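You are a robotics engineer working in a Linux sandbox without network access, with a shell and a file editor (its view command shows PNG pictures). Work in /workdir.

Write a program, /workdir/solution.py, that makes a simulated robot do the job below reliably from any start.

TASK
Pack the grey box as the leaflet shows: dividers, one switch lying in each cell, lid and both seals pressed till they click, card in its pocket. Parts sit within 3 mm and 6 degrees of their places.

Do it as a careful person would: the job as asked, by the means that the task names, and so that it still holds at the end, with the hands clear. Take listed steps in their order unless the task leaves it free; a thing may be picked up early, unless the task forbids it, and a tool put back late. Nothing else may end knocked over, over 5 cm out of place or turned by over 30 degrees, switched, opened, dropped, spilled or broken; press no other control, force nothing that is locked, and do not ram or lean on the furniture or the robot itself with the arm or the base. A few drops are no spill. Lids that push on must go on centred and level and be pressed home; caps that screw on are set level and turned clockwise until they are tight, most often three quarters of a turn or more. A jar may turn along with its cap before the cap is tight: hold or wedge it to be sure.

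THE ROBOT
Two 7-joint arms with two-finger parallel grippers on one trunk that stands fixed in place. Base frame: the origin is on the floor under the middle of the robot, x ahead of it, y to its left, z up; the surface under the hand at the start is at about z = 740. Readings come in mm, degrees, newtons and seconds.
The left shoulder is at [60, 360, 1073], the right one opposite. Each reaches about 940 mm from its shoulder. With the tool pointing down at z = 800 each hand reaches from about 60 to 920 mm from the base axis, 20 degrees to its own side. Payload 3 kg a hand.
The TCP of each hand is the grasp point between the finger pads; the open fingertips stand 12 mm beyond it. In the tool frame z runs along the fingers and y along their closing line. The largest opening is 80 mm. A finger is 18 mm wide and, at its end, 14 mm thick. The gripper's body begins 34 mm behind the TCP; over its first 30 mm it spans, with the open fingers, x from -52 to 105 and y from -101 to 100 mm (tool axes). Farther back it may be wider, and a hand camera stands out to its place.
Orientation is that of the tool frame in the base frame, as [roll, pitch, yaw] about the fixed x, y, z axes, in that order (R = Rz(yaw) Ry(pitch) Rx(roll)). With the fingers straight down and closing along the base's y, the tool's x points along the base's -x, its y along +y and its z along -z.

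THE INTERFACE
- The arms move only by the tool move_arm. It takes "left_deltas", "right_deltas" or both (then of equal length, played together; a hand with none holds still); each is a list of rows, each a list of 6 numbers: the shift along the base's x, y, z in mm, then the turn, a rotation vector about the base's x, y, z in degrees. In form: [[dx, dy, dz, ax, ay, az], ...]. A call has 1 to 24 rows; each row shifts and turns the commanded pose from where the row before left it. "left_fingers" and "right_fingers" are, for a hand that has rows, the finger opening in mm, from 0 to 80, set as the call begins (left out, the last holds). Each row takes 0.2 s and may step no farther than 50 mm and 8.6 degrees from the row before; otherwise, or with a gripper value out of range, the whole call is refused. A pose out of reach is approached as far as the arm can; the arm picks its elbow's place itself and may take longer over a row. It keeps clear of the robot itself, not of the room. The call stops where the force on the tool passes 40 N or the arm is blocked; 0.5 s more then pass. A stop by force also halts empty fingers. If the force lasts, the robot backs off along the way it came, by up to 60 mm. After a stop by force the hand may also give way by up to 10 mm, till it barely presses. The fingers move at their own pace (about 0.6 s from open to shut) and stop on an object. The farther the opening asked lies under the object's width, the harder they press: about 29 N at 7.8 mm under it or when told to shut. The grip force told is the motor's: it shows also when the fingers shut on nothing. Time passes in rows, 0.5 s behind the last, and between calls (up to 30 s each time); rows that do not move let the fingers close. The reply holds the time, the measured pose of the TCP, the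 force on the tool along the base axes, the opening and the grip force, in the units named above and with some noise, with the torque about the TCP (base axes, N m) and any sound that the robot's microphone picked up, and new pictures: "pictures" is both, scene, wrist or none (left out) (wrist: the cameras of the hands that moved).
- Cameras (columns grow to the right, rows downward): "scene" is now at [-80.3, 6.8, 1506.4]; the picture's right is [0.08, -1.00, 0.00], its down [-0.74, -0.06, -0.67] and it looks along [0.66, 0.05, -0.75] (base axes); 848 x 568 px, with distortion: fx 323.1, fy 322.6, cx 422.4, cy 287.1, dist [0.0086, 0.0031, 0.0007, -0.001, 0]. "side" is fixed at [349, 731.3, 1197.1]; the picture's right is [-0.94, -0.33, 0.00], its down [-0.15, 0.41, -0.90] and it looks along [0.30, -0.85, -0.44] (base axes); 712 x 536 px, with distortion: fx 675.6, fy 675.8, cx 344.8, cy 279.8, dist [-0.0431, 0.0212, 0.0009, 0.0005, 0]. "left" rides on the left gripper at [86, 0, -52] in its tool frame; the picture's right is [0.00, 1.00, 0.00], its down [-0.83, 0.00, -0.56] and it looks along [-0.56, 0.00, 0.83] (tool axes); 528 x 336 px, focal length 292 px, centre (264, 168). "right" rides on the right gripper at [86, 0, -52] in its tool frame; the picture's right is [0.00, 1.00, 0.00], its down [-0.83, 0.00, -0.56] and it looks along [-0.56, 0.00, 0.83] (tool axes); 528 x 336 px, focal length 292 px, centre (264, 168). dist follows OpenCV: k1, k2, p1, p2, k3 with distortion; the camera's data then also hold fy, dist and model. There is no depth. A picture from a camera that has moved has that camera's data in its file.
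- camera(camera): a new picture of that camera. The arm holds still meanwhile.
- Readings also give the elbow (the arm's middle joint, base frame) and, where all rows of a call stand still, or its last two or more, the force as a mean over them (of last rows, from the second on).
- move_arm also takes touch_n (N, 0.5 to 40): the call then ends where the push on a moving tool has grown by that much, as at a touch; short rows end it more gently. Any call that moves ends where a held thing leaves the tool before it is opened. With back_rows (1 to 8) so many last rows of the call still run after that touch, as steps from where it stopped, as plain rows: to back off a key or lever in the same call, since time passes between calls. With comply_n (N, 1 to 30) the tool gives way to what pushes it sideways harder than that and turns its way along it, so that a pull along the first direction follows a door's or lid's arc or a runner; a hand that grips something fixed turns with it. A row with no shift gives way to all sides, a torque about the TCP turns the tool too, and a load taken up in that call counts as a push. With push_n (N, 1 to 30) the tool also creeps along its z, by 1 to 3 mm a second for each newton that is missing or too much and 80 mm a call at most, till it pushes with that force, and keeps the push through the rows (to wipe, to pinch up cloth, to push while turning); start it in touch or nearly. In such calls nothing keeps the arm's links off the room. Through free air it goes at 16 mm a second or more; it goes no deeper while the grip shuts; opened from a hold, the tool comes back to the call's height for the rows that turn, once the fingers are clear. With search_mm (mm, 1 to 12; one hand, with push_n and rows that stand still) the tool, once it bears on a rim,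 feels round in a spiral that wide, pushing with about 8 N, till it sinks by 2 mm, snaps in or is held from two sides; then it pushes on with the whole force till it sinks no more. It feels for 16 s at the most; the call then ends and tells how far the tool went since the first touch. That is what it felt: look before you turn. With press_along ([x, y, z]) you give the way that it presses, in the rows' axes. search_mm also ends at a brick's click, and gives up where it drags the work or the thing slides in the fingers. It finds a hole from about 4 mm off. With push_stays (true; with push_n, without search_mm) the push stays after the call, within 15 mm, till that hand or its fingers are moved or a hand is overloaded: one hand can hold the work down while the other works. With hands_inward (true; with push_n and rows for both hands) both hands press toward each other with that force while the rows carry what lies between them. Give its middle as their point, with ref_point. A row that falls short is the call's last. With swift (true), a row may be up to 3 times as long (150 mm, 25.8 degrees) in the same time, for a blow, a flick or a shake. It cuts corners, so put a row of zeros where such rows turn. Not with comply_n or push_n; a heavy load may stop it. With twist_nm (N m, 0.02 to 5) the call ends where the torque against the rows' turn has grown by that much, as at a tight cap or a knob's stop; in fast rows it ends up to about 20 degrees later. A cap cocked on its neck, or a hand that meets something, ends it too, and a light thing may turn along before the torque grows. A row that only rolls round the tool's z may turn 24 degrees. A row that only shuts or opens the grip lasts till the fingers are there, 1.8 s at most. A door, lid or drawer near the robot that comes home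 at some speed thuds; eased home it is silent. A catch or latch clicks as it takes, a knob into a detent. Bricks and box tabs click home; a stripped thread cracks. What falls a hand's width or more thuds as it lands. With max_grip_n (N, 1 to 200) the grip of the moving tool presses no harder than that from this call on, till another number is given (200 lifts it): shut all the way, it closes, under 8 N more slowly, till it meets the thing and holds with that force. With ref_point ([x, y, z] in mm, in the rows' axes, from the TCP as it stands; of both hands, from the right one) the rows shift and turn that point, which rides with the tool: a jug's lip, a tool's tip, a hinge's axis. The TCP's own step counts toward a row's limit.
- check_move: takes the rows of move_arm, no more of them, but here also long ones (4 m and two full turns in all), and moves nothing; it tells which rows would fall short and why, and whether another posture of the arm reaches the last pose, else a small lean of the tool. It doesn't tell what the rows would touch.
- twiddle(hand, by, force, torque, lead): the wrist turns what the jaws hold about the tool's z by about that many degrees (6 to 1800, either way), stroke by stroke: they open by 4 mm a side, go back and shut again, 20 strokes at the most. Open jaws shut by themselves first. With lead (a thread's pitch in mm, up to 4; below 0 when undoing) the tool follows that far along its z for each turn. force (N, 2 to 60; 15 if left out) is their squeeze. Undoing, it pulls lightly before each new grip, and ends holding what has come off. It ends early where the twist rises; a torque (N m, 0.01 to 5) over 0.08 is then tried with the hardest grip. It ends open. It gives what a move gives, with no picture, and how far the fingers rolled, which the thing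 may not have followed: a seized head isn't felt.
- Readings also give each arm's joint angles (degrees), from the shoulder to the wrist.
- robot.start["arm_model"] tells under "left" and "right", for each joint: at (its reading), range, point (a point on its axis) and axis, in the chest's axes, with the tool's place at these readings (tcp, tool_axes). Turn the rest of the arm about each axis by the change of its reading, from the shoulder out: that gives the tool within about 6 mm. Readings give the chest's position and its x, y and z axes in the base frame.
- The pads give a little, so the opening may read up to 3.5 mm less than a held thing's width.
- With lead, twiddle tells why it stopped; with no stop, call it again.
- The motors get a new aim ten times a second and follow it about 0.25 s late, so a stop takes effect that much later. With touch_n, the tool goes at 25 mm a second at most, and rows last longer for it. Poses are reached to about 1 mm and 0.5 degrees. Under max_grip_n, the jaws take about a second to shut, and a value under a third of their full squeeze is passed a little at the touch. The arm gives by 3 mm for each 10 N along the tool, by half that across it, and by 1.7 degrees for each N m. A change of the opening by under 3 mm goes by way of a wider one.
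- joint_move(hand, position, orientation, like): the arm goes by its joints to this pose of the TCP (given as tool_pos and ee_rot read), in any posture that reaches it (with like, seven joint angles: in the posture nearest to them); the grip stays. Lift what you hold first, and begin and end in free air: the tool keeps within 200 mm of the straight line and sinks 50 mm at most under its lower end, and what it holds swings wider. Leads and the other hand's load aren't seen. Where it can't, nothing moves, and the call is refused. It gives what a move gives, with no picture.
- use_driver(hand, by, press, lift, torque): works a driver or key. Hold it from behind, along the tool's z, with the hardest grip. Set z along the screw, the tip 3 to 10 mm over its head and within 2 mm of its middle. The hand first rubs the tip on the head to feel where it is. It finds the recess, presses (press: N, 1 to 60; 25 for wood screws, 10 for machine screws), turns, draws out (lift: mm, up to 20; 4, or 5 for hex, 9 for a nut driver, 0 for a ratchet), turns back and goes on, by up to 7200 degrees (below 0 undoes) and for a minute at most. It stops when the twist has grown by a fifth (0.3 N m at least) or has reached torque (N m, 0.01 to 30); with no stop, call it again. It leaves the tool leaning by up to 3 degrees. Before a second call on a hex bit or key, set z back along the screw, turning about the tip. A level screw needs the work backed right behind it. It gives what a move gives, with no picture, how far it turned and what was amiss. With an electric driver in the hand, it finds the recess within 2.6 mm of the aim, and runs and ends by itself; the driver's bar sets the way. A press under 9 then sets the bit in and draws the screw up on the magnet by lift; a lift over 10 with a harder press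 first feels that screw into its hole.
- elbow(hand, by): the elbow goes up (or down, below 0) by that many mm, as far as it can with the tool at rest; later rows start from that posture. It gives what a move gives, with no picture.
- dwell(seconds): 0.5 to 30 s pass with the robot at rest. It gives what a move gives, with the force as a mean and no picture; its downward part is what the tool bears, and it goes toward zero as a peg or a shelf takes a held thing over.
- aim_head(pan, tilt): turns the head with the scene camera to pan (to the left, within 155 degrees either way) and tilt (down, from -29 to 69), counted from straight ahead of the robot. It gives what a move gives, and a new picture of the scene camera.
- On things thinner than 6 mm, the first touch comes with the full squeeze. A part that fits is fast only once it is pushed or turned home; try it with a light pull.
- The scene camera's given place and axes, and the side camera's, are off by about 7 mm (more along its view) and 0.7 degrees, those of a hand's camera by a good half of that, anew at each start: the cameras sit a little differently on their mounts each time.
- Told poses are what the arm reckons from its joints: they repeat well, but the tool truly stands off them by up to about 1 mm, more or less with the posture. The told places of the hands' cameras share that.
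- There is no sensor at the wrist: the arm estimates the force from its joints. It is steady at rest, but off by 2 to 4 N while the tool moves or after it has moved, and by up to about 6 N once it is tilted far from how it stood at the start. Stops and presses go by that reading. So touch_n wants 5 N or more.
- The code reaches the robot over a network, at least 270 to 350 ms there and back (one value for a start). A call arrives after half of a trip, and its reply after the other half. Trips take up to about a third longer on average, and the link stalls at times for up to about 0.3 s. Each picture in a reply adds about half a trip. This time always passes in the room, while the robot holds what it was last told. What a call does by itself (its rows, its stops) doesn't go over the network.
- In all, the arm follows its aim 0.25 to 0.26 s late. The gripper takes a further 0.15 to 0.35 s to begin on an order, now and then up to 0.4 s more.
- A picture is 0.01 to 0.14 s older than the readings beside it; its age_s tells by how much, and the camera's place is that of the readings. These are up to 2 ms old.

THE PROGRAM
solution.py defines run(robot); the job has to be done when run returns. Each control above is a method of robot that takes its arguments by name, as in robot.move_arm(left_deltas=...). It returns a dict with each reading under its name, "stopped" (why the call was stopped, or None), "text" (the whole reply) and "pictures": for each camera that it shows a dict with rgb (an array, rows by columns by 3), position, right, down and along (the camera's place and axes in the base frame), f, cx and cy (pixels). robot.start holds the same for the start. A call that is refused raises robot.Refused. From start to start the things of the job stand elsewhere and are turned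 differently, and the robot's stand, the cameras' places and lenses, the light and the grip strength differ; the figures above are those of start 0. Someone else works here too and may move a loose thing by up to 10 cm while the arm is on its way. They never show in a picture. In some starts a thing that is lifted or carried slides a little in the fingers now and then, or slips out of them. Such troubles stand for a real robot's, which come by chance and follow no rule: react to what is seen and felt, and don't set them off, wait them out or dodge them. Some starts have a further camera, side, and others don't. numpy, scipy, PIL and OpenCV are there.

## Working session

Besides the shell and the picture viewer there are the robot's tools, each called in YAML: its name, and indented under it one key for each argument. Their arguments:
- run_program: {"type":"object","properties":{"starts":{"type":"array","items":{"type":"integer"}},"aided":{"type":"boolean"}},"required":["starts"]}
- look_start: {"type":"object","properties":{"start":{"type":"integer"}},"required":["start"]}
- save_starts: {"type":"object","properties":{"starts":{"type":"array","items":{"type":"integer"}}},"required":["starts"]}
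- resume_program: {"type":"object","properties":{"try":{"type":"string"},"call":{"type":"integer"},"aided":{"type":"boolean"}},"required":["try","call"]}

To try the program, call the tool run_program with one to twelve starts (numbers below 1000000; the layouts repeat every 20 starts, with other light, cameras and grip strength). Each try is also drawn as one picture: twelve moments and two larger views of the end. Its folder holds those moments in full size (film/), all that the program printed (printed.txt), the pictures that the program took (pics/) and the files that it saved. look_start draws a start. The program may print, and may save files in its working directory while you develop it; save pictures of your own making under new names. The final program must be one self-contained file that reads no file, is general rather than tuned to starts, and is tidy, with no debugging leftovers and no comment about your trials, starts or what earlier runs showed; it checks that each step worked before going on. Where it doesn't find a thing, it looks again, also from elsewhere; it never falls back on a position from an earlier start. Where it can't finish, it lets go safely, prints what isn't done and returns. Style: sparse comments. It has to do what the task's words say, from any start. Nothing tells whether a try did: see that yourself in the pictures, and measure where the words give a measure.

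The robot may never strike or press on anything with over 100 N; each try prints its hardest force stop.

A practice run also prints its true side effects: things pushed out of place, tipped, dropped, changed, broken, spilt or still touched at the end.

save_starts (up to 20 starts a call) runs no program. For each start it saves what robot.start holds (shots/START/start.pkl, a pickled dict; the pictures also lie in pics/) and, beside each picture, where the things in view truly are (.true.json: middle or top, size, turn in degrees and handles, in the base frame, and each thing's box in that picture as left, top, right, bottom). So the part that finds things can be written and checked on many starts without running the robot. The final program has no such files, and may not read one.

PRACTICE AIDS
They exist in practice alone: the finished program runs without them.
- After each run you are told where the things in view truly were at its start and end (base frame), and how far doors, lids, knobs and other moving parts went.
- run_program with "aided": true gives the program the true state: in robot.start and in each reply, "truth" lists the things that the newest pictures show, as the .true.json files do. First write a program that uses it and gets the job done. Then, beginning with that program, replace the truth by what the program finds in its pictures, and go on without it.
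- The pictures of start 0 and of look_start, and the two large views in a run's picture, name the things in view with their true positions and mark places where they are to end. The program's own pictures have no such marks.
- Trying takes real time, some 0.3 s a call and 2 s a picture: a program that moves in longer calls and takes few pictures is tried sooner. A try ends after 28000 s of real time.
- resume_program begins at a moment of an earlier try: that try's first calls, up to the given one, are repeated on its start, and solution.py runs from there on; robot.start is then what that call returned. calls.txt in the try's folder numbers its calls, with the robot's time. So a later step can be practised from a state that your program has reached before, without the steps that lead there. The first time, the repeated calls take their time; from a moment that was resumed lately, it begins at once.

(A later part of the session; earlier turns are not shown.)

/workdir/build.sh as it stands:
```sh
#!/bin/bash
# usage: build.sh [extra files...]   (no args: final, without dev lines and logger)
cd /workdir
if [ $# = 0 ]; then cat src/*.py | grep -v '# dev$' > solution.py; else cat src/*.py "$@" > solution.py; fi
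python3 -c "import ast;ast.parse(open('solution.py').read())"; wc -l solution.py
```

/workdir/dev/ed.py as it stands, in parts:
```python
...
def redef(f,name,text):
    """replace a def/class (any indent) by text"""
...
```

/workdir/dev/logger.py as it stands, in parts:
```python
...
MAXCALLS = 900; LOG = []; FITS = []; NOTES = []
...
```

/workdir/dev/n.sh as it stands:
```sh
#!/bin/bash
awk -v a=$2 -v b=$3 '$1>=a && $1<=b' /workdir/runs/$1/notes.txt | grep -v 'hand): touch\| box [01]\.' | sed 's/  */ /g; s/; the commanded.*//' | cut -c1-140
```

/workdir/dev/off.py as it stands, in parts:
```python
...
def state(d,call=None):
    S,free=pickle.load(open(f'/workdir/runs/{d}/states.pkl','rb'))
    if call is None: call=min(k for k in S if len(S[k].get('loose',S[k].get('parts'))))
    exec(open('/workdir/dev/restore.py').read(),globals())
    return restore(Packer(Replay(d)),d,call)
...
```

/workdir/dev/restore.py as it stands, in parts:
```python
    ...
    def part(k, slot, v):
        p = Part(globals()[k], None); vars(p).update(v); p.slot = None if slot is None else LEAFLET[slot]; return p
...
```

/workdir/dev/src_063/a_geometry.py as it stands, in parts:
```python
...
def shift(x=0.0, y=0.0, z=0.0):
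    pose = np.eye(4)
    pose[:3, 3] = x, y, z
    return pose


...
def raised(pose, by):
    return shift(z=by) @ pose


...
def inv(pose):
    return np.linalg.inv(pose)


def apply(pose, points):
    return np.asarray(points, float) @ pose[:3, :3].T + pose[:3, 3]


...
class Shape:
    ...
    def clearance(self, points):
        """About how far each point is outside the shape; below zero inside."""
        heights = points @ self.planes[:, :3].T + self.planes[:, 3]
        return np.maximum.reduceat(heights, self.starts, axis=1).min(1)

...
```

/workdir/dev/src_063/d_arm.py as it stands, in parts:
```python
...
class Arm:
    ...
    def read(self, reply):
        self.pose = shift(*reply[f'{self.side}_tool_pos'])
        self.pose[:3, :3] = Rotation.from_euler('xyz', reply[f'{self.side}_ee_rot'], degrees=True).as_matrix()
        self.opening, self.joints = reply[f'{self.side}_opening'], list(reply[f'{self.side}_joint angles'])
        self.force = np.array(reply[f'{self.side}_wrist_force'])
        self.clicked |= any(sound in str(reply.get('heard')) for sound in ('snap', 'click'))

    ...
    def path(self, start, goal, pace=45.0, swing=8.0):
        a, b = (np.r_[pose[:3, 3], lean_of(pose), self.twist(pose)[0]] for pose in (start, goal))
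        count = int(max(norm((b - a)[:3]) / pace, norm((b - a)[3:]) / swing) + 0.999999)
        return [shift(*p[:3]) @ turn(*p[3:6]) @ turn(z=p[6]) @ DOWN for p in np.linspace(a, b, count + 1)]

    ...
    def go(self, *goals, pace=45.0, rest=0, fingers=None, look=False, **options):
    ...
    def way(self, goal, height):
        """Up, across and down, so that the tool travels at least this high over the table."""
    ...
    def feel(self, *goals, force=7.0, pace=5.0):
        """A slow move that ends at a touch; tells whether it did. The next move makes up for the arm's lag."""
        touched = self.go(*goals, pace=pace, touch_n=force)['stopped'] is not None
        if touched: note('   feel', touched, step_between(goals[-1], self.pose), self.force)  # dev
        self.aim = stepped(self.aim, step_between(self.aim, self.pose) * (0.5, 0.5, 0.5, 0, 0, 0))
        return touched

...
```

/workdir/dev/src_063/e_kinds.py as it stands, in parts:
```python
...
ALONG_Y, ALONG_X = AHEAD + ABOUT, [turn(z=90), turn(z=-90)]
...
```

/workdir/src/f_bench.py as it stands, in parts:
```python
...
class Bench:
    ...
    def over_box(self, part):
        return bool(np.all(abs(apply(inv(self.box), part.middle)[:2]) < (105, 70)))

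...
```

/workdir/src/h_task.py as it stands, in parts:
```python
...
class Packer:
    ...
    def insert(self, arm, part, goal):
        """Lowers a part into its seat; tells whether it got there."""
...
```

resume_program:
  try: "069_start131"
  call: 294
  aided: true

```text
start 131: the program ran to its end; ended at 904 s after 69 calls; force stops 0; side effects: none; picture: runs/071_start131/film.png
truly, at the start (base frame, mm): grey returnable box middle [556.0, 56.0, 760.0], turned -91.0 degrees; short divider middle [419.0, -48.0, 759.0], turned -90.0 degrees; short divider middle [385.0, -48.0, 759.0], turned -90.0 degrees; long divider middle [453.0, -48.0, 759.0], turned -90.0 degrees; finished switch middle [582.0, 306.0, 751.0], turned -14.0 degrees; finished switch middle [730.0, 339.0, 751.0], turned -84.0 degrees; finished switch middle [693.0, 131.0, 751.0], turned 178.0 degrees; finished switch middle [512.0, 236.0, 751.0], turned -4.0 degrees; finished switch middle [661.0, 305.0, 751.0], turned -10.0 degrees; finished switch middle [683.0, 216.0, 751.0], turned -29.0 degrees; pink kanban card middle [350.0, -48.0, 768.0], turned -90.0 degrees; yellow box lid middle [395.0, 215.0, 753.0], turned -93.0 degrees; red push seal middle [522.0, -201.0, 752.0], turned 168.0 degrees; red push seal middle [518.0, -154.0, 752.0], turned -137.0 degrees; white glide track middle [588.0, 423.0, 759.0], turned -90.0 degrees; second cover tip middle [590.0, -364.0, 758.0], slid to 0.0 (shut 0.0, open 4.0)
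truly, at the end (base frame, mm): grey returnable box middle [470.0, 182.0, 760.0], turned -147.0 degrees; pink kanban card middle [438.0, 231.0, 769.0], turned -148.0 degrees; yellow box lid middle [473.0, 177.0, 786.0], turned -147.0 degrees; red push seal middle [380.0, 117.0, 778.0], turned -70.0 degrees; red push seal middle [565.0, 236.0, 778.0], turned -73.0 degrees; long cream post middle [432.0, 510.0, 787.0], turned -90.0 degrees; short blue post middle [432.0, 572.0, 775.0], turned -90.0 degrees; grey pipe rail middle [586.0, 500.0, 760.0], turned 0.0 degrees; steel pipe clip middle [428.0, 632.0, 753.0], turned -82.0 degrees; black pipe saddle middle [360.0, 566.0, 762.0], turned -99.0 degrees; black pipe saddle middle [360.0, 498.0, 762.0], turned -79.0 degrees; small yellow bin middle [438.0, 428.0, 761.0], turned 3.0 degrees; white glide track middle [588.0, 423.0, 759.0], turned -90.0 degrees; first cover tip middle [590.0, -428.0, 758.0], slid to 0.0 (shut 0.0, open 4.0); green sign middle [356.0, 660.0, 766.0], turned -90.0 degrees; short blue post middle [432.0, 748.0, 775.0], turned -90.0 degrees
truly, parts that move: second cover tip slides from 0 (shut) to 4 (open) mm: 0 at the start, 0 to 0 on the way, 0 at the end; first cover tip slides from 0 (shut) to 4 (open) mm: 0 at the start, 0 to 0 on the way, 0 at the end
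6 a seal is not where it was
cpu 84 s, calls 70
```

```bash
cd /workdir && dev/n.sh 071_start131 0 45 | head -40
```

```text
0 PLAN seal hand over 31.31 right [ 364.89 98.34 -109.66] [510. -9.07 -84.58] hold 4.60 -0.00 3.00
2 box 3.00 0.02 727 [-0.5 0.47 0.03 0. 0. -0.06]
5 box 3.00 0.87 479 [ 1.01 -1.25 -0.07 0.09 -0.05 -0.11]
6 track seal 0.34 64 [-4.17 2.68 0.1 0. 0.01 0.49]
6 TROUBLE a seal is not where it was
10 box 3.00 0.87 969 [-0.22 -0.4 -0.27 0.05 0.01 -0.2 ]
10 locate [(1.08, 0.94, 119), (1.07, 0.94, 119), (1.06, 0.94, 121), (1.05, 0.95, 118)]
10 located seal 1.08 0.94 [140.12 10.05 5.8 -74.67 -70.73 90.81]
10 PLAN seal hand over 32.19 right [ 360.15 92.54 -101.65] [510. -9.07 -84.58] hold 4.60 -0.00 1.00
13 box 3.00 0.86 475 [-0.62 -0.03 0.25 0.05 -0.02 0.24]
14 track seal 0.94 79 [-1.68 -0.61 -0.12 -0.01 -0.07 -1.94]
18 grip 4.10 [ 1.2 -1.6 0. ]
23 MOVE hand over 30.22 right [510. -9.05 891.38 -36.26 -36.26 -84.6 ]
24 held seal 0.67 21 [-0.29 -0. -0.21 0. -0.01 -0. ] 4.10
26 offered 0.88 86 [ 0.36 -3.24 -2.47 4.64 -0.12 2.85]
26 offered 0.90 84 [ 0.17 -0.21 0.23 -1.45 -0.8 0.77]
31 grip 12.90 [2.4 1. 0.7]
35 UNWIND right [-5.4, -6.9, -18.9, 135.8, -2.6, 50.7, -22.7] [ 0.4 -0.3 0.6 0.1 -0.2 0.1]
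36 box 3.00 0.89 431 [ 0.24 0.09 0.08 -0.01 0. -0.27]
37 MOVE pack 0.88 left [-110. 0. 25.2 0. 0. 120. ]
38 held seal 0.61 39 [-0.87 -0.27 -0.69 0.08 -0.02 0. ] 12.70
38 SWUNG 0.79 37 [ 0.55 -0.38 -0.77 0.13 -6.72 0.01]
42 gap 4.64
```

```bash
cd /workdir && sed -n '/def clearance/,/^$/p' src/a_geometry.py; python3 - <<'EOF'
import sys; sys.path.insert(0,'dev')
from ed import sub, redef
redef('h_task.py','lift_off','''
    def lift_off(self, arm, part):
        """Lifts a part off the table, after drawing it out from under a lug or the lid's rim."""
        box, shell = self.bench.box, self.bench.shell()[0]
        swept = np.vstack([apply(inv(box) @ raised(part.pose, up), part.shape.point) for up in range(4, 40, 4)])
        slides = [far * way[:3, 0] for far in range(0, 33, 3) for way in ALONG_X + ALONG_Y]
        slide = next((slide for slide in slides if shell.clearance(swept + slide).min() > 1.5), slides[0])
        if slide.any():
            arm.feel(shift(*box[:2, :3] @ slide, 1) @ arm.aim, pace=3)
        arm.go(raised(arm.aim, 20), pace=7)
''')
EOF
cat > dev/t1.py <<'EOF'
exec(open('/workdir/dev/off.py').read())
def test(P,part):
    t=time.time()
    box, shell = P.bench.box, P.bench.shell()[0]
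    swept = np.vstack([apply(inv(box) @ raised(part.pose, up), part.shape.point) for up in range(4, 40, 4)])
    slides = [far * way[:3, 0] for far in range(0, 33, 3) for way in ALONG_X + ALONG_Y]
    slide = next((slide for slide in slides if shell.clearance(swept + slide).min() > 1.5), slides[0])
    return part.kind.name,slide.round(),round(float(shell.clearance(swept).min()),1),round(time.time()-t,2)
P=state('069_start131',286); print(test(P,P.part))
for s in range(208,220):
    pass
import glob,os
m=[]
for d in sorted(glob.glob('/workdir/runs/06[12]_*')):
    d=os.path.basename(d); P=state(d,25)
    r=[test(P,p) for p in P.bench.parts if not p.slot and not P.bench.over_box(p)]
    print(d,min(r,key=lambda x:x[2]),max(x[3] for x in r))
EOF
python3 dev/t1.py
```

```text
    def clearance(self, points):
        """About how far each point is outside the shape; below zero inside."""
        heights = points @ self.planes[:, :3].T + self.planes[:, 3]
        return np.maximum.reduceat(heights, self.starts, axis=1).min(1)

('seal', array([ 0., 18.,  0.]), -7.0, 0.11)
061_start104 ('lid', array([0., 0., 0.]), 40.5, 0.01) 0.01
061_start105 ('switch', array([0., 0., 0.]), 33.0, 0.01) 0.01
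061_start106 ('switch', array([0., 0., 0.]), 27.5, 0.01) 0.01
061_start107 ('switch', array([0., 0., 0.]), 29.1, 0.01) 0.02
061_start108 ('lid', array([0., 0., 0.]), 19.8, 0.01) 0.01
061_start109 ('switch', array([0., 0., 0.]), 26.2, 0.01) 0.01
061_start110 ('switch', array([0., 0., 0.]), 40.8, 0.01) 0.01
061_start111 ('long divider', array([0., 0., 0.]), 38.1, 0.01) 0.01
061_start112 ('long divider', array([0., 0., 0.]), 34.1, 0.03) 0.03
061_start113 ('switch', array([0., 0., 0.]), 29.5, 0.01) 0.04
061_start114 ('switch', array([0., 0., 0.]), 16.7, 0.01) 0.01
061_start115 ('switch', array([0., 0., 0.]), 22.2, 0.01) 0.01
062_start116 ('seal', array([0., 0., 0.]), 16.3, 0.01) 0.01
062_start117 ('switch', array([0., 0., 0.]), 27.3, 0.01) 0.01
062_start118 ('switch', array([0., 0., 0.]), 36.2, 0.01) 0.01
062_start119 ('switch', array([0., 0., 0.]), 34.6, 0.01) 0.01
062_start120 ('seal', array([0., 0., 0.]), 37.3, 0.01) 0.02
062_start121 ('seal', array([0., 0., 0.]), 40.9, 0.01) 0.01
062_start122 ('switch', array([0., 0., 0.]), 27.3, 0.01) 0.01
062_start123 ('long divider', array([0., 0., 0.]), 32.2, 0.01) 0.01
062_start124 ('long divider', array([0., 0., 0.]), 41.0, 0.01) 0.01
062_start125 ('switch', array([0., 0., 0.]), 31.9, 0.01) 0.01
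062_start126 ('switch', array([0., 0., 0.]), 27.8, 0.01) 0.01
062_start127 ('switch', array([0., 0., 0.]), 29.2, 0.01) 0.01
```

```bash
cd /workdir && cp -r src dev/src_071 && cat > dev/p1.py <<'EOF'
SEED = 5; NEAR = 60; MAXCALLS = 1100
DROPS = {'switch': 2, 'seal': 1, 'card': 1, 'lid': 1, 'short divider': 1, 'long divider': 1}
CHANCE = {'switch': .25, 'short divider': .15, 'long divider': .2, 'lid': .3, 'seal': .5, 'card': .4}
EOF
./build.sh dev/logger.py dev/sab.py dev/p1.py
```

```text
1976 solution.py
```

run_program:
  starts: [140,141,142,143,144,145,146,147,150,155]
  aided: true

```text
start 140: the program ran to its end; ended at 1792 s after 370 calls; force stops 0; side effects: none; picture: runs/072_start140/film.png
truly, at the start (base frame, mm): grey returnable box middle [678.0, -48.0, 760.0], turned -82.0 degrees; short divider middle [519.0, -148.0, 759.0], turned -90.0 degrees; short divider middle [485.0, -148.0, 759.0], turned -90.0 degrees; long divider middle [553.0, -148.0, 759.0], turned -90.0 degrees; finished switch middle [596.0, 233.0, 751.0], turned 8.0 degrees; finished switch middle [613.0, 116.0, 751.0], turned -4.0 degrees; finished switch middle [688.0, 195.0, 751.0], turned 8.0 degrees; finished switch middle [763.0, 133.0, 751.0], turned -108.0 degrees; finished switch middle [774.0, 236.0, 751.0], turned -161.0 degrees; finished switch middle [690.0, 257.0, 751.0], turned 89.0 degrees; pink kanban card middle [450.0, -148.0, 768.0], turned -90.0 degrees; yellow box lid middle [490.0, 132.0, 753.0], turned -90.0 degrees; red push seal middle [521.0, -42.0, 752.0], turned -18.0 degrees; red push seal middle [762.0, -198.0, 752.0], turned 172.0 degrees; small yellow bin middle [538.0, 328.0, 761.0], turned 3.0 degrees; long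 cream post middle [532.0, 410.0, 787.0], turned -90.0 degrees
truly, at the end (base frame, mm): grey returnable box middle [677.0, -48.0, 760.0], turned -82.0 degrees; short divider middle [678.0, -15.0, 760.0], turned -172.0 degrees; short divider middle [688.0, -78.0, 760.0], turned -172.0 degrees; long divider middle [683.0, -46.0, 760.0], turned -82.0 degrees; finished switch middle [710.0, -43.0, 755.0], turned -80.0 degrees; finished switch middle [720.0, -106.0, 755.0], turned -81.0 degrees; finished switch middle [701.0, 21.0, 755.0], turned -81.0 degrees; finished switch middle [649.0, -45.0, 755.0], turned -80.0 degrees; finished switch middle [646.0, 12.0, 755.0], turned -81.0 degrees; finished switch middle [667.0, -51.0, 770.0], turned 63.0 degrees; pink kanban card middle [450.0, -148.0, 768.0], turned -90.0 degrees; yellow box lid middle [490.0, 132.0, 753.0], turned -90.0 degrees; red push seal middle [521.0, -42.0, 752.0], turned -18.0 degrees; red push seal middle [762.0, -198.0, 752.0], turned 172.0 degrees; green sign middle [456.0, 560.0, 766.0], turned -90.0 degrees; short blue post middle [532.0, 472.0, 775.0], turned -90.0 degrees
truly, parts that move: first cover tip slides from 0 (shut) to 4 (open) mm: 0 at the start, 0 to 0 on the way, 0 at the end; second cover tip slides from 0 (shut) to 4 (open) mm: 0 at the start, 0 to 0 on the way, 0 at the end; fourth cover tip slides from 0 (shut) to 4 (open) mm: 0 at the start, 0 to 0 on the way, 0 at the end; sixth cover tip slides from 0 (shut) to 4 (open) mm: 0 at the start, 0 to 0 on the way, 0 at the end
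Stopped: a switch is missing. Not done: the front row of switches, the lid, the seals, the card.
223 a part slipped out of the fingers; 244 the fingers missed a switch
cpu 786 s, calls 371

start 141: the program ran to its end; ended at 1060 s after 421 calls; force stops 0; side effects: none; picture: runs/072_start141/film.png
truly, at the start (base frame, mm): grey returnable box middle [640.0, -78.0, 760.0], turned -87.0 degrees; short divider middle [469.0, -148.0, 759.0], turned -90.0 degrees; short divider middle [435.0, -148.0, 759.0], turned -90.0 degrees; long divider middle [503.0, -148.0, 759.0], turned -90.0 degrees; finished switch middle [572.0, 214.0, 751.0], turned -14.0 degrees; finished switch middle [569.0, 117.0, 751.0], turned -1.0 degrees; finished switch middle [784.0, 256.0, 751.0], turned -28.0 degrees; finished switch middle [653.0, 142.0, 751.0], turned -9.0 degrees; finished switch middle [679.0, 241.0, 751.0], turned 110.0 degrees; finished switch middle [739.0, 159.0, 751.0], turned -117.0 degrees; pink kanban card middle [400.0, -148.0, 768.0], turned -90.0 degrees; yellow box lid middle [444.0, 130.0, 753.0], turned -84.0 degrees; red push seal middle [619.0, -270.0, 752.0], turned -5.0 degrees; red push seal middle [529.0, -92.0, 752.0], turned -40.0 degrees; second cover tip middle [640.0, -464.0, 758.0], slid to 0.0 (shut 0.0, open 4.0); black switch cover middle [654.0, -466.0, 748.0], turned -9.0 degrees
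truly, at the end (base frame, mm): grey returnable box middle [644.0, -75.0, 760.0], turned -86.0 degrees; short divider middle [653.0, -106.0, 760.0], turned -176.0 degrees; short divider middle [648.0, -42.0, 760.0], turned -176.0 degrees; long divider middle [650.0, -74.0, 760.0], turned -86.0 degrees; finished switch middle [674.0, -8.0, 755.0], turned -85.0 degrees; finished switch middle [676.0, -72.0, 755.0], turned -86.0 degrees; finished switch middle [625.0, -141.0, 755.0], turned -87.0 degrees; finished switch middle [616.0, -13.0, 755.0], turned -86.0 degrees; finished switch middle [682.0, -137.0, 755.0], turned -85.0 degrees; finished switch middle [621.0, -77.0, 755.0], turned -85.0 degrees; pink kanban card middle [586.0, -79.0, 769.0], turned -85.0 degrees; yellow box lid middle [650.0, -74.0, 786.0], turned -86.0 degrees; red push seal middle [658.0, -184.0, 778.0], turned 150.0 degrees; red push seal middle [642.0, 35.0, 778.0], turned 114.0 degrees; short blue post middle [482.0, 472.0, 775.0], turned -90.0 degrees; short blue post middle [482.0, 648.0, 775.0], turned -90.0 degrees
truly, parts that move: second cover tip slides from 0 (shut) to 4 (open) mm: 0 at the start, 0 to 0 on the way, 0 at the end; first cover tip slides from 0 (shut) to 4 (open) mm: 0 at the start, 0 to 0 on the way, 0 at the end
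127 a part slipped out of the fingers; 155 the fingers missed a switch; 202 the fingers missed a switch; 301 a part slipped out of the fingers
cpu 194 s, calls 422

start 142: the program ran to its end; ended at 1110 s after 449 calls; force stops 0; side effects: none; picture: runs/072_start142/film.png
truly, at the start (base frame, mm): grey returnable box middle [568.0, -97.0, 760.0], turned -90.0 degrees; short divider middle [419.0, -198.0, 759.0], turned -90.0 degrees; short divider middle [385.0, -198.0, 759.0], turned -90.0 degrees; long divider middle [453.0, -198.0, 759.0], turned -90.0 degrees; finished switch middle [503.0, 138.0, 751.0], turned -170.0 degrees; finished switch middle [683.0, -104.0, 751.0], turned -100.0 degrees; finished switch middle [590.0, 189.0, 751.0], turned 12.0 degrees; finished switch middle [588.0, 114.0, 751.0], turned -18.0 degrees; finished switch middle [688.0, 152.0, 751.0], turned -39.0 degrees; finished switch middle [683.0, 27.0, 751.0], turned -4.0 degrees; pink kanban card middle [350.0, -198.0, 768.0], turned -90.0 degrees; yellow box lid middle [386.0, 32.0, 753.0], turned -88.0 degrees; red push seal middle [695.0, -50.0, 752.0], turned -55.0 degrees; red push seal middle [681.0, -343.0, 752.0], turned -98.0 degrees; white glide track middle [588.0, 273.0, 759.0], turned -90.0 degrees; grey pipe rail middle [586.0, 350.0, 760.0], turned 0.0 degrees
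truly, at the end (base frame, mm): grey returnable box middle [567.0, -96.0, 760.0], turned -90.0 degrees; short divider middle [573.0, -128.0, 760.0], turned 0.0 degrees; short divider middle [573.0, -65.0, 760.0], turned 0.0 degrees; long divider middle [573.0, -97.0, 760.0], turned -90.0 degrees; finished switch middle [601.0, -32.0, 755.0], turned -90.0 degrees; finished switch middle [601.0, -162.0, 755.0], turned -89.0 degrees; finished switch middle [602.0, -97.0, 755.0], turned -89.0 degrees; finished switch middle [546.0, -96.0, 755.0], turned -90.0 degrees; finished switch middle [545.0, -33.0, 755.0], turned -91.0 degrees; finished switch middle [544.0, -161.0, 755.0], turned -90.0 degrees; pink kanban card middle [509.0, -97.0, 769.0], turned 90.0 degrees; yellow box lid middle [573.0, -96.0, 786.0], turned -90.0 degrees; red push seal middle [573.0, -206.0, 778.0], turned -24.0 degrees; red push seal middle [573.0, 14.0, 778.0], turned 78.0 degrees; short blue post middle [432.0, 598.0, 775.0], turned -90.0 degrees; first cover tip middle [590.0, -578.0, 758.0], slid to 0.0 (shut 0.0, open 4.0)
truly, parts that move: first cover tip slides from 0 (shut) to 4 (open) mm: 0 at the start, 0 to 0 on the way, 0 at the end; second cover tip slides from 0 (shut) to 4 (open) mm: 0 at the start, 0 to 0 on the way, 0 at the end; sixth cover tip slides from 0 (shut) to 4 (open) mm: 0 at the start, 0 to 0 on the way, 0 at the end
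30 a part slipped out of the fingers; 304 a part slipped out of the fingers; 351 the fingers missed a seal; 407 a part slipped out of the fingers
cpu 249 s, calls 450

start 143: the program ran to its end; ended at 1383 s after 523 calls; force stops 0; side effects: none; picture: runs/072_start143/film.png
truly, at the start (base frame, mm): grey returnable box middle [600.0, -94.0, 760.0], turned -88.0 degrees; short divider middle [469.0, -198.0, 759.0], turned -90.0 degrees; short divider middle [435.0, -198.0, 759.0], turned -90.0 degrees; long divider middle [503.0, -198.0, 759.0], turned -90.0 degrees; finished switch middle [562.0, 192.0, 751.0], turned -172.0 degrees; finished switch middle [731.0, -98.0, 751.0], turned 129.0 degrees; finished switch middle [640.0, 192.0, 751.0], turned 48.0 degrees; finished switch middle [628.0, 100.0, 751.0], turned -41.0 degrees; finished switch middle [713.0, 200.0, 751.0], turned 2.0 degrees; finished switch middle [720.0, 68.0, 751.0], turned -11.0 degrees; pink kanban card middle [400.0, -198.0, 768.0], turned -90.0 degrees; yellow box lid middle [445.0, 96.0, 753.0], turned -88.0 degrees; red push seal middle [742.0, -220.0, 752.0], turned -177.0 degrees; red push seal middle [666.0, -322.0, 752.0], turned -85.0 degrees; small yellow bin middle [488.0, 278.0, 761.0], turned 3.0 degrees; long cream post middle [482.0, 360.0, 787.0], turned -90.0 degrees
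truly, at the end (base frame, mm): grey returnable box middle [604.0, -95.0, 760.0], turned -89.0 degrees; short divider middle [611.0, -126.0, 760.0], turned -179.0 degrees; short divider middle [609.0, -62.0, 760.0], turned -179.0 degrees; long divider middle [610.0, -94.0, 760.0], turned -89.0 degrees; finished switch middle [637.0, -95.0, 755.0], turned -87.0 degrees; finished switch middle [639.0, -158.0, 755.0], turned -87.0 degrees; finished switch middle [582.0, -160.0, 755.0], turned -90.0 degrees; finished switch middle [637.0, -31.0, 755.0], turned -87.0 degrees; finished switch middle [579.0, -30.0, 755.0], turned -88.0 degrees; finished switch middle [580.0, -96.0, 755.0], turned -89.0 degrees; pink kanban card middle [545.0, -96.0, 769.0], turned -89.0 degrees; yellow box lid middle [609.0, -94.0, 786.0], turned -89.0 degrees; red push seal middle [607.0, 16.0, 778.0], turned 23.0 degrees; red push seal middle [612.0, -204.0, 778.0], turned -54.0 degrees; short blue post middle [482.0, 598.0, 775.0], turned -90.0 degrees; steel pipe clip middle [478.0, 482.0, 753.0], turned -82.0 degrees
truly, parts that move: first cover tip slides from 0 (shut) to 4 (open) mm: 0 at the start, 0 to 0 on the way, 0 at the end
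55 a part slipped out of the fingers; 103 the fingers missed a short divider; 324 a part slipped out of the fingers; 364 a seal is not where it was; 416 a part slipped out of the fingers; 433 stopped in row 3 (right hand): the held thing le; 436 a part slipped out of the fingers; 457 a card is not where it was
cpu 313 s, calls 524

start 144: the program ran to its end; ended at 1522 s after 566 calls; force stops 0; side effects: none; picture: runs/072_start144/film.png
truly, at the start (base frame, mm): grey returnable box middle [509.0, -107.0, 760.0], turned -89.0 degrees; short divider middle [369.0, -198.0, 759.0], turned -90.0 degrees; short divider middle [335.0, -198.0, 759.0], turned -90.0 degrees; long divider middle [403.0, -198.0, 759.0], turned -90.0 degrees; finished switch middle [645.0, 93.0, 751.0], turned -169.0 degrees; finished switch middle [488.0, 83.0, 751.0], turned -22.0 degrees; finished switch middle [529.0, 173.0, 751.0], turned 87.0 degrees; finished switch middle [572.0, 74.0, 751.0], turned 3.0 degrees; finished switch middle [720.0, 196.0, 751.0], turned 83.0 degrees; finished switch middle [645.0, -47.0, 751.0], turned 105.0 degrees; pink kanban card middle [300.0, -198.0, 768.0], turned -90.0 degrees; yellow box lid middle [341.0, 54.0, 753.0], turned -90.0 degrees; red push seal middle [400.0, -327.0, 752.0], turned 22.0 degrees; red push seal middle [525.0, -339.0, 752.0], turned 35.0 degrees; second cover tip middle [540.0, -514.0, 758.0], slid to 0.0 (shut 0.0, open 4.0); fourth cover tip middle [620.0, -514.0, 758.0], slid to 0.0 (shut 0.0, open 4.0)
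truly, at the end (base frame, mm): grey returnable box middle [513.0, -103.0, 760.0], turned -87.0 degrees; short divider middle [520.0, -135.0, 760.0], turned 3.0 degrees; short divider middle [517.0, -72.0, 760.0], turned 3.0 degrees; long divider middle [518.0, -103.0, 760.0], turned -87.0 degrees; finished switch middle [546.0, -102.0, 755.0], turned -86.0 degrees; finished switch middle [543.0, -39.0, 755.0], turned -88.0 degrees; finished switch middle [486.0, -41.0, 755.0], turned -88.0 degrees; finished switch middle [491.0, -105.0, 755.0], turned -89.0 degrees; finished switch middle [548.0, -167.0, 755.0], turned -88.0 degrees; finished switch middle [493.0, -169.0, 755.0], turned -87.0 degrees; pink kanban card middle [454.0, -106.0, 769.0], turned -87.0 degrees; yellow box lid middle [518.0, -103.0, 786.0], turned -87.0 degrees; red push seal middle [513.0, 7.0, 778.0], turned -70.0 degrees; red push seal middle [523.0, -213.0, 778.0], turned -170.0 degrees; first cover tip middle [540.0, -578.0, 758.0], slid to 0.0 (shut 0.0, open 4.0); second cover tip middle [540.0, -514.0, 758.0], slid to 0.0 (shut 0.0, open 4.0)
truly, parts that move: second cover tip slides from 0 (shut) to 4 (open) mm: 0 at the start, 0 to 0 on the way, 0 at the end; fourth cover tip slides from 0 (shut) to 4 (open) mm: 0 at the start, 0 to 0 on the way, 0 at the end; first cover tip slides from 0 (shut) to 4 (open) mm: 0 at the start, 0 to 0 on the way, 0 at the end
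61 a divider may have swung in the fingers, where th; 120 a part slipped out of the fingers; 203 a part slipped out of the fingers; 251 the fingers missed a switch; 265 a part slipped out of the fingers; 300 a part slipped out of the fingers; 328 a switch is not where it was; 494 a part slipped out of the fingers
cpu 321 s, calls 567

start 145: the program ran to its end; ended at 1744 s after 523 calls; force stops 0; side effects: none; picture: runs/072_start145/film.png
truly, at the start (base frame, mm): grey returnable box middle [664.0, 45.0, 760.0], turned -87.0 degrees; short divider middle [519.0, -48.0, 759.0], turned -90.0 degrees; short divider middle [485.0, -48.0, 759.0], turned -90.0 degrees; long divider middle [553.0, -48.0, 759.0], turned -90.0 degrees; finished switch middle [622.0, 294.0, 751.0], turned -8.0 degrees; finished switch middle [651.0, 216.0, 751.0], turned 5.0 degrees; finished switch middle [662.0, 356.0, 751.0], turned -177.0 degrees; finished switch middle [803.0, 343.0, 751.0], turned 156.0 degrees; finished switch middle [745.0, 230.0, 751.0], turned 110.0 degrees; finished switch middle [804.0, -74.0, 751.0], turned 36.0 degrees; pink kanban card middle [450.0, -48.0, 768.0], turned -90.0 degrees; yellow box lid middle [495.0, 209.0, 753.0], turned -93.0 degrees; red push seal middle [638.0, -170.0, 752.0], turned -135.0 degrees; red push seal middle [747.0, -115.0, 752.0], turned -158.0 degrees; small yellow bin middle [538.0, 428.0, 761.0], turned 3.0 degrees; steel pipe clip middle [460.0, 428.0, 753.0], turned -97.0 degrees
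truly, at the end (base frame, mm): grey returnable box middle [663.0, 44.0, 760.0], turned -87.0 degrees; short divider middle [667.0, 77.0, 760.0], turned 3.0 degrees; short divider middle [670.0, 13.0, 760.0], turned -177.0 degrees; long divider middle [668.0, 45.0, 760.0], turned -87.0 degrees; finished switch middle [696.0, 47.0, 755.0], turned -86.0 degrees; finished switch middle [693.0, 110.0, 755.0], turned -86.0 degrees; finished switch middle [700.0, -18.0, 755.0], turned -87.0 degrees; finished switch middle [645.0, -21.0, 755.0], turned -87.0 degrees; finished switch middle [641.0, 43.0, 755.0], turned -86.0 degrees; finished switch middle [635.0, 107.0, 755.0], turned -86.0 degrees; pink kanban card middle [604.0, 40.0, 769.0], turned -87.0 degrees; yellow box lid middle [668.0, 45.0, 786.0], turned -87.0 degrees; red push seal middle [675.0, -65.0, 778.0], turned -102.0 degrees; red push seal middle [662.0, 154.0, 778.0], turned -161.0 degrees; long cream post middle [532.0, 510.0, 787.0], turned -90.0 degrees; short blue post middle [532.0, 572.0, 775.0], turned -90.0 degrees
truly, parts that move: first cover tip slides from 0 (shut) to 4 (open) mm: 0 at the start, 0 to 0 on the way, 0 at the end; second cover tip slides from 0 (shut) to 4 (open) mm: 0 at the start, 0 to 0 on the way, 0 at the end; sixth cover tip slides from 0 (shut) to 4 (open) mm: 0 at the start, 0 to 0 on the way, 0 at the end; fourth cover tip slides from 0 (shut) to 4 (open) mm: 0 at the start, 0 to 0 on the way, 0 at the end
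213 a part slipped out of the fingers; 253 a part slipped out of the fingers; 333 a switch is not where it was; 459 a part slipped out of the fingers
cpu 559 s, calls 524

start 146: the program ran to its end; ended at 1320 s after 514 calls; force stops 0; side effects: none; picture: runs/072_start146/film.png
truly, at the start (base frame, mm): grey returnable box middle [609.0, -51.0, 760.0], turned -92.0 degrees; short divider middle [469.0, -148.0, 759.0], turned -90.0 degrees; short divider middle [435.0, -148.0, 759.0], turned -90.0 degrees; long divider middle [503.0, -148.0, 759.0], turned -90.0 degrees; finished switch middle [571.0, 188.0, 751.0], turned 1.0 degrees; finished switch middle [562.0, 118.0, 751.0], turned -7.0 degrees; finished switch middle [658.0, 124.0, 751.0], turned 85.0 degrees; finished switch middle [823.0, 245.0, 751.0], turned -174.0 degrees; finished switch middle [669.0, 243.0, 751.0], turned 101.0 degrees; finished switch middle [725.0, 31.0, 751.0], turned 86.0 degrees; pink kanban card middle [400.0, -148.0, 768.0], turned -90.0 degrees; yellow box lid middle [455.0, 99.0, 753.0], turned -89.0 degrees; red push seal middle [468.0, -53.0, 752.0], turned 36.0 degrees; red push seal middle [589.0, -294.0, 752.0], turned 140.0 degrees; white glide track middle [638.0, 323.0, 759.0], turned -90.0 degrees; small yellow bin middle [488.0, 328.0, 761.0], turned 3.0 degrees
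truly, at the end (base frame, mm): grey returnable box middle [607.0, -48.0, 760.0], turned -93.0 degrees; short divider middle [611.0, -81.0, 760.0], turned 178.0 degrees; short divider middle [614.0, -17.0, 760.0], turned 177.0 degrees; long divider middle [613.0, -49.0, 760.0], turned -93.0 degrees; finished switch middle [645.0, 15.0, 755.0], turned -91.0 degrees; finished switch middle [639.0, -114.0, 755.0], turned -90.0 degrees; finished switch middle [581.0, -112.0, 755.0], turned -93.0 degrees; finished switch middle [588.0, 18.0, 755.0], turned -96.0 degrees; finished switch middle [641.0, -50.0, 755.0], turned -92.0 degrees; finished switch middle [584.0, -47.0, 755.0], turned -93.0 degrees; pink kanban card middle [548.0, -46.0, 769.0], turned -93.0 degrees; yellow box lid middle [613.0, -49.0, 786.0], turned -93.0 degrees; red push seal middle [608.0, -159.0, 778.0], turned -176.0 degrees; red push seal middle [618.0, 61.0, 778.0], turned -47.0 degrees; short blue post middle [482.0, 472.0, 775.0], turned -90.0 degrees; short blue post middle [482.0, 648.0, 775.0], turned -90.0 degrees
truly, parts that move: first cover tip slides from 0 (shut) to 4 (open) mm: 0 at the start, 0 to 0 on the way, 0 at the end; second cover tip slides from 0 (shut) to 4 (open) mm: 0 at the start, 0 to 0 on the way, 0 at the end
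55 a part slipped out of the fingers; 195 a part slipped out of the fingers; 230 a part slipped out of the fingers; 411 a part slipped out of the fingers
cpu 240 s, calls 515

start 147: the program ran to its end; ended at 1603 s after 619 calls; force stops 0; side effects: pk seal is still touched; picture: runs/072_start147/film.png
truly, at the start (base frame, mm): grey returnable box middle [564.0, -46.0, 760.0], turned -90.0 degrees; short divider middle [419.0, -148.0, 759.0], turned -90.0 degrees; short divider middle [385.0, -148.0, 759.0], turned -90.0 degrees; long divider middle [453.0, -148.0, 759.0], turned -90.0 degrees; finished switch middle [516.0, 237.0, 751.0], turned 79.0 degrees; finished switch middle [512.0, 147.0, 751.0], turned -7.0 degrees; finished switch middle [597.0, 122.0, 751.0], turned -3.0 degrees; finished switch middle [679.0, 91.0, 751.0], turned -119.0 degrees; finished switch middle [681.0, 215.0, 751.0], turned 92.0 degrees; finished switch middle [650.0, -225.0, 751.0], turned -144.0 degrees; pink kanban card middle [350.0, -148.0, 768.0], turned -90.0 degrees; yellow box lid middle [386.0, 127.0, 753.0], turned -86.0 degrees; red push seal middle [496.0, -242.0, 752.0], turned -112.0 degrees; red push seal middle [499.0, -212.0, 752.0], turned -99.0 degrees; white glide track middle [588.0, 323.0, 759.0], turned -90.0 degrees; grey pipe rail middle [586.0, 400.0, 760.0], turned 0.0 degrees
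truly, at the end (base frame, mm): grey returnable box middle [565.0, -35.0, 760.0], turned -89.0 degrees; short divider middle [572.0, -67.0, 760.0], turned -179.0 degrees; short divider middle [571.0, -3.0, 760.0], turned -179.0 degrees; long divider middle [571.0, -35.0, 760.0], turned -89.0 degrees; finished switch middle [542.0, 29.0, 755.0], turned -89.0 degrees; finished switch middle [601.0, -99.0, 755.0], turned -90.0 degrees; finished switch middle [598.0, 30.0, 755.0], turned -90.0 degrees; finished switch middle [599.0, -35.0, 755.0], turned -89.0 degrees; finished switch middle [542.0, -36.0, 755.0], turned -89.0 degrees; finished switch middle [544.0, -100.0, 755.0], turned -88.0 degrees; pink kanban card middle [350.0, -148.0, 768.0], turned -90.0 degrees; yellow box lid middle [571.0, -35.0, 786.0], turned -89.0 degrees; red push seal middle [573.0, -145.0, 778.0], turned -20.0 degrees; red push seal middle [423.0, 30.0, 753.0], turned 164.0 degrees; first cover tip middle [590.0, -528.0, 758.0], slid to 0.0 (shut 0.0, open 4.0); second cover tip middle [590.0, -464.0, 758.0], slid to 0.0 (shut 0.0, open 4.0)
truly, parts that move: first cover tip slides from 0 (shut) to 4 (open) mm: 0 at the start, 0 to 0 on the way, 0 at the end; second cover tip slides from 0 (shut) to 4 (open) mm: 0 at the start, 0 to 0 on the way, 0 at the end
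57 a part slipped out of the fingers; 136 a part slipped out of the fingers; 332 the fingers missed a seal; 363 the fingers missed a seal; 374 the fingers missed a seal; 392 a part slipped out of the fingers; 416 a seal does not go in; 447 a seal does not go in; 492 a seal does not go in; 523 a seal does not go in; 567 a seal does not go in; 602 a seal does not go in
cpu 215 s, calls 620

start 150: the program ran to its end; ended at 1174 s after 471 calls; force stops 0; side effects: none; picture: runs/072_start150/film.png
truly, at the start (base frame, mm): grey returnable box middle [578.0, -8.0, 760.0], turned -93.0 degrees; short divider middle [419.0, -98.0, 759.0], turned -90.0 degrees; short divider middle [385.0, -98.0, 759.0], turned -90.0 degrees; long divider middle [453.0, -98.0, 759.0], turned -90.0 degrees; finished switch middle [521.0, 269.0, 751.0], turned 15.0 degrees; finished switch middle [518.0, 175.0, 751.0], turned 6.0 degrees; finished switch middle [606.0, 268.0, 751.0], turned -4.0 degrees; finished switch middle [597.0, 197.0, 751.0], turned -9.0 degrees; finished switch middle [768.0, 299.0, 751.0], turned -92.0 degrees; finished switch middle [707.0, 78.0, 751.0], turned 93.0 degrees; pink kanban card middle [350.0, -98.0, 768.0], turned -90.0 degrees; yellow box lid middle [392.0, 153.0, 753.0], turned -87.0 degrees; red push seal middle [300.0, -81.0, 752.0], turned 121.0 degrees; red push seal middle [349.0, -221.0, 752.0], turned 104.0 degrees; white glide track middle [588.0, 373.0, 759.0], turned -90.0 degrees; small yellow bin middle [438.0, 378.0, 761.0], turned 3.0 degrees
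truly, at the end (base frame, mm): grey returnable box middle [580.0, -6.0, 760.0], turned -93.0 degrees; short divider middle [584.0, -38.0, 760.0], turned 177.0 degrees; short divider middle [588.0, 26.0, 760.0], turned 177.0 degrees; long divider middle [586.0, -6.0, 760.0], turned -93.0 degrees; finished switch middle [618.0, 57.0, 755.0], turned -92.0 degrees; finished switch middle [614.0, -7.0, 755.0], turned -92.0 degrees; finished switch middle [611.0, -72.0, 755.0], turned -93.0 degrees; finished switch middle [559.0, -5.0, 755.0], turned -92.0 degrees; finished switch middle [562.0, 59.0, 755.0], turned -93.0 degrees; finished switch middle [554.0, -69.0, 755.0], turned -94.0 degrees; pink kanban card middle [521.0, -2.0, 769.0], turned -93.0 degrees; yellow box lid middle [586.0, -6.0, 786.0], turned -93.0 degrees; red push seal middle [580.0, -116.0, 778.0], turned -48.0 degrees; red push seal middle [592.0, 104.0, 778.0], turned -80.0 degrees; short blue post middle [432.0, 522.0, 775.0], turned -90.0 degrees; long cream post middle [432.0, 460.0, 787.0], turned -90.0 degrees
truly, parts that move: first cover tip slides from 0 (shut) to 4 (open) mm: 0 at the start, 0 to 0 on the way, 0 at the end; second cover tip slides from 0 (shut) to 4 (open) mm: 0 at the start, 0 to 0 on the way, 0 at the end
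161 a part slipped out of the fingers; 202 the fingers missed a switch; 207 a switch is not where it was; 256 a part slipped out of the fingers; 312 a part slipped out of the fingers; 418 a part slipped out of the fingers; 430 the fingers missed a card
cpu 235 s, calls 472

start 155: the program ran to its end; ended at 1169 s after 469 calls; force stops 0; side effects: none; picture: runs/072_start155/film.png
truly, at the start (base frame, mm): grey returnable box middle [609.0, -39.0, 760.0], turned -88.0 degrees; short divider middle [469.0, -148.0, 759.0], turned -90.0 degrees; short divider middle [435.0, -148.0, 759.0], turned -90.0 degrees; long divider middle [503.0, -148.0, 759.0], turned -90.0 degrees; finished switch middle [595.0, 221.0, 751.0], turned 19.0 degrees; finished switch middle [887.0, 222.0, 751.0], turned -24.0 degrees; finished switch middle [634.0, 128.0, 751.0], turned -20.0 degrees; finished switch middle [722.0, -3.0, 751.0], turned 69.0 degrees; finished switch middle [761.0, 249.0, 751.0], turned 74.0 degrees; finished switch middle [716.0, 134.0, 751.0], turned 19.0 degrees; pink kanban card middle [400.0, -148.0, 768.0], turned -90.0 degrees; yellow box lid middle [451.0, 100.0, 753.0], turned -87.0 degrees; red push seal middle [746.0, -78.0, 752.0], turned -49.0 degrees; red push seal middle [649.0, -260.0, 752.0], turned -176.0 degrees; small yellow bin middle [488.0, 328.0, 761.0], turned 3.0 degrees; steel pipe clip middle [410.0, 328.0, 753.0], turned -97.0 degrees
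truly, at the end (base frame, mm): grey returnable box middle [609.0, -38.0, 760.0], turned -88.0 degrees; short divider middle [616.0, -70.0, 760.0], turned -178.0 degrees; short divider middle [614.0, -6.0, 760.0], turned -178.0 degrees; long divider middle [615.0, -38.0, 760.0], turned -88.0 degrees; finished switch middle [640.0, 26.0, 755.0], turned -88.0 degrees; finished switch middle [587.0, -104.0, 755.0], turned -88.0 degrees; finished switch middle [642.0, -37.0, 755.0], turned -88.0 degrees; finished switch middle [585.0, -39.0, 755.0], turned -88.0 degrees; finished switch middle [583.0, 25.0, 755.0], turned -88.0 degrees; finished switch middle [644.0, -101.0, 755.0], turned -87.0 degrees; pink kanban card middle [550.0, -40.0, 769.0], turned -88.0 degrees; yellow box lid middle [614.0, -38.0, 786.0], turned -88.0 degrees; red push seal middle [618.0, -148.0, 778.0], turned -17.0 degrees; red push seal middle [611.0, 72.0, 778.0], turned -43.0 degrees; short blue post middle [482.0, 472.0, 775.0], turned -90.0 degrees; short blue post middle [482.0, 648.0, 775.0], turned -90.0 degrees
truly, parts that move: first cover tip slides from 0 (shut) to 4 (open) mm: 0 at the start, 0 to 0 on the way, 0 at the end
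89 a divider may have swung in the fingers, where th; 172 a part slipped out of the fingers; 322 a lid is not where it was; 370 a part slipped out of the fingers
cpu 239 s, calls 470
```

```bash
cd /workdir; dev/n.sh 072_start147 318 447 | grep -v '  press\|UNWIND' | cut -c1-120 | head -75
```

```text
318 !! {'heard': 'snap'}
319 press 27 [570.2 -45.8 797. ] [-5.4 5.7 24.7] True
320 press 4 [569.7 -45.3 796.9] [ 2.6 -1.9 2.4] True
324 box 3.00 0.91 747 [-0.76 -0.04 0.22 -0.03 -0.02 -0.07]
324 DONE lid
324 PLAN seal pack 1.72 right [ 498.29 -211.9 0.02] [110. 0. 150.] hold 13.20 60.00 0.00
327 box 3.00 0.91 750 [-0.82 0.03 -0.51 -0. 0.02 0.23]
328 track seal 0.85 60 [ 0.87 0.28 -0.09 0.11 0.04 -0.34]
331 feel True [-0.3 0. 3.18 -0.32 -0.14 0.02] [ 0.4 -1.5 -0.2]
332 TROUBLE the fingers missed a seal
335 located seal 1 0.92 [167.05 -69.62 0.16 -0.4 0.4 89.21]
335 PLAN seal pack 1.69 right [ 494.69 -241.73 -0.24] [110. 0. 0.] hold 13.20 60.00 0.00
337 track seal 0.89 59 [ 0.9 0.56 -0.28 0.06 -0.05 -0.09]
341 grip 12.50 [-0.6 -2.1 1.3]
343 MOVE pack 0.94 right [110. 0. 25.2 0. 0. 180. ]
344 held seal 0.84 39 [-0.13 -0.27 0.14 0.08 -0.79 0. ] 12.50
348 gap 3.70
352 !! {'heard': 'snap'}
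352 press 7 [ 567.9 -154.5 802.2] [-1.3 -2.2 6.7] True
353 press 4 [ 568. -154.5 802.3] [-0.3 -1.7 3.7] True
355 box 3.00 0.90 730 [ 0.27 -0.13 -0.38 0.01 0.02 0.04]
355 DONE seal
355 PLAN seal pack 2.39 left [ 498.83 -211.71 179.71] [-110. 0. 0.] hold 13.20 45.00 0.00
358 box 3.00 0.89 727 [ 0.95 0.16 0.57 -0.02 -0.02 -0.29]
359 track seal 0.82 58 [-0.43 0.37 -0.2 0.01 -0.11 0.06]
362 feel True [ 1.08 0.38 3.55 -0.21 0.1 -0.16] [ 0.6 -0.5 1.8]
363 TROUBLE the fingers missed a seal
367 located seal 1 0.94 [167.57 -69.82 -0.62 -0.56 0.01 -89.85]
367 PLAN seal pack 1.94 right [ 498.81 -211.85 133.51] [-110. 0. 90.] hold 13.20 0.00 0.00
369 box 3.00 0.91 727 [-0.97 -0.55 -0.53 0.01 0.01 0.21]
370 track seal 0.89 58 [ 0.03 -0.38 -0.22 0.09 -0.07 0.45]
373 feel True [ 0.98 0.16 3.11 -0.28 -0.39 0.34] [ 0.4 -1.3 0.3]
374 TROUBLE the fingers missed a seal
377 located seal 1 0.93 [ 166.79 -69.55 0.14 -0.19 0.05 -136.1 ]
377 PLAN seal pack 2.39 left [ 498.64 -211.82 96.64] [-110. 0. 180.] hold 13.20 120.00 0.00
380 box 3.00 0.89 727 [ 0.78 0.23 0.49 -0.02 -0.04 -0.14]
381 track seal 0.84 58 [-0.08 -0.59 -0.2 0.1 0.06 0.31]
385 grip 12.80 [1.3 0.2 2.2]
387 MOVE pack 1.04 left [-110. 0. 25.2 0. 0. -60. ]
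389 SABOTAGE seal [-108.48 1.33 91.73]
392 TROUBLE a part slipped out of the fingers
395 box 3.00 0.87 1689 [-0.16 0.32 0.08 0.01 0.01 -0.02]
395 locate [(1.22, 0.94, 146), (1.21, 0.95, 146), (1.2, 0.93, 147), (1.2, 0.94, 146)]
395 located seal 1.22 0.94 [-111.45 2.81 34.94 43.76 5.22 18.51]
395 PLAN seal pack 5.51 left [572.57 66.82 15.44] [-110. 0. -120.] hold 13.20 -165.00 34.00
397 track seal 0.88 45 [ 0.12 0. -0.17 0. -0.03 -0.18]
400 feel True [-0.44 -0.15 0.71 -0.06 0.33 -0.03] [ 1.2 -1.5 1.4]
401 grip 12.50 [ 2.2 -2.1 3.3]
404 MOVE pack 1.81 left [-110. 0. 25.2 -0. -0. -120. ]
405 held seal 0.56 41 [-0.32 0.1 -0.3 0. -0.41 -0. ] 12.50
405 SWUNG 0.83 40 [ 1.32 0.09 2.09 -0.02 -8.83 0. ]
406 box 3.00 0.65 714 [ 2.21 -4.12 -0.15 -0.02 -0.04 1.02]
407 held seal 0.85 40 [ 0.02 0.06 -0.01 0.01 0.09 -0. ] 12.50
408 box 3.00 0.63 718 [ 0.14 -0.27 0.04 -0. -0.01 0.03]
409 held seal 0.84 40 [ 0.04 -0.01 -0.01 0.03 0.01 -0. ] 12.50
410 box 3.00 0.63 719 [-0.27 0.19 0.01 -0. -0.02 0. ]
411 held seal 0.83 40 [ 0.05 -0. 0. 0.03 -0.05 -0. ] 12.50
412 box 3.00 0.63 719 [ 0.33 -0.22 0.11 -0. -0.03 0.01]
413 held seal 0.84 40 [ 0.03 -0. 0.01 0.02 -0.08 -0. ] 12.50
414 box 3.00 0.62 717 [-0.11 0.24 0. -0. -0.01 -0. ]
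415 held seal 0.84 40 [ 0.03 0. -0. 0.01 -0.05 -0. ] 12.50
416 box 3.00 0.63 718 [ 0.11 -0.36 -0.16 -0. -0.02 -0.02]
416 TROUBLE a seal does not go in
417 MOVE set down 46.59 left [424.69 29.96 740.03 1.98 0.51 164.8 ]
418 held seal 0.84 40 [ 0.02 -0.01 -0.02 -0. -0.2 0. ] 12.50
421 feel True [-0.19 -0.33 0.56 0. -0.2 0. ] [0.8 0.5 2. ]
426 located seal 1 0.91 [ -80.53 -147.57 -0.54 0.43 -0.09 -105.73]
426 PLAN seal pack 1.85 left [422.94 29.63 -64.36] [-110. 0. -60.] hold 13.20 0.00 0.00
428 box 3.00 0.63 727 [-0.31 0.28 -0.24 0. -0.04 0. ]
429 track seal 0.86 58 [ 0.38 0.29 -0.24 -0.02 -0.06 0.02]
433 grip 12.50 [0.3 0.7 2.3]
435 MOVE pack 1.03 left [-110. 0. 25.2 0. 0. -60. ]
436 held seal 0.84 37 [-0.35 0.3 -0.1 -0.04 -0.61 0. ] 12.50
437 box 3.00 0.62 722 [ 0.19 -0.03 0.28 -0. -0.03 0. ]
438 held seal 0.85 38 [-0.06 -0.12 0.08 0.01 -0.02 0. ] 12.80
```

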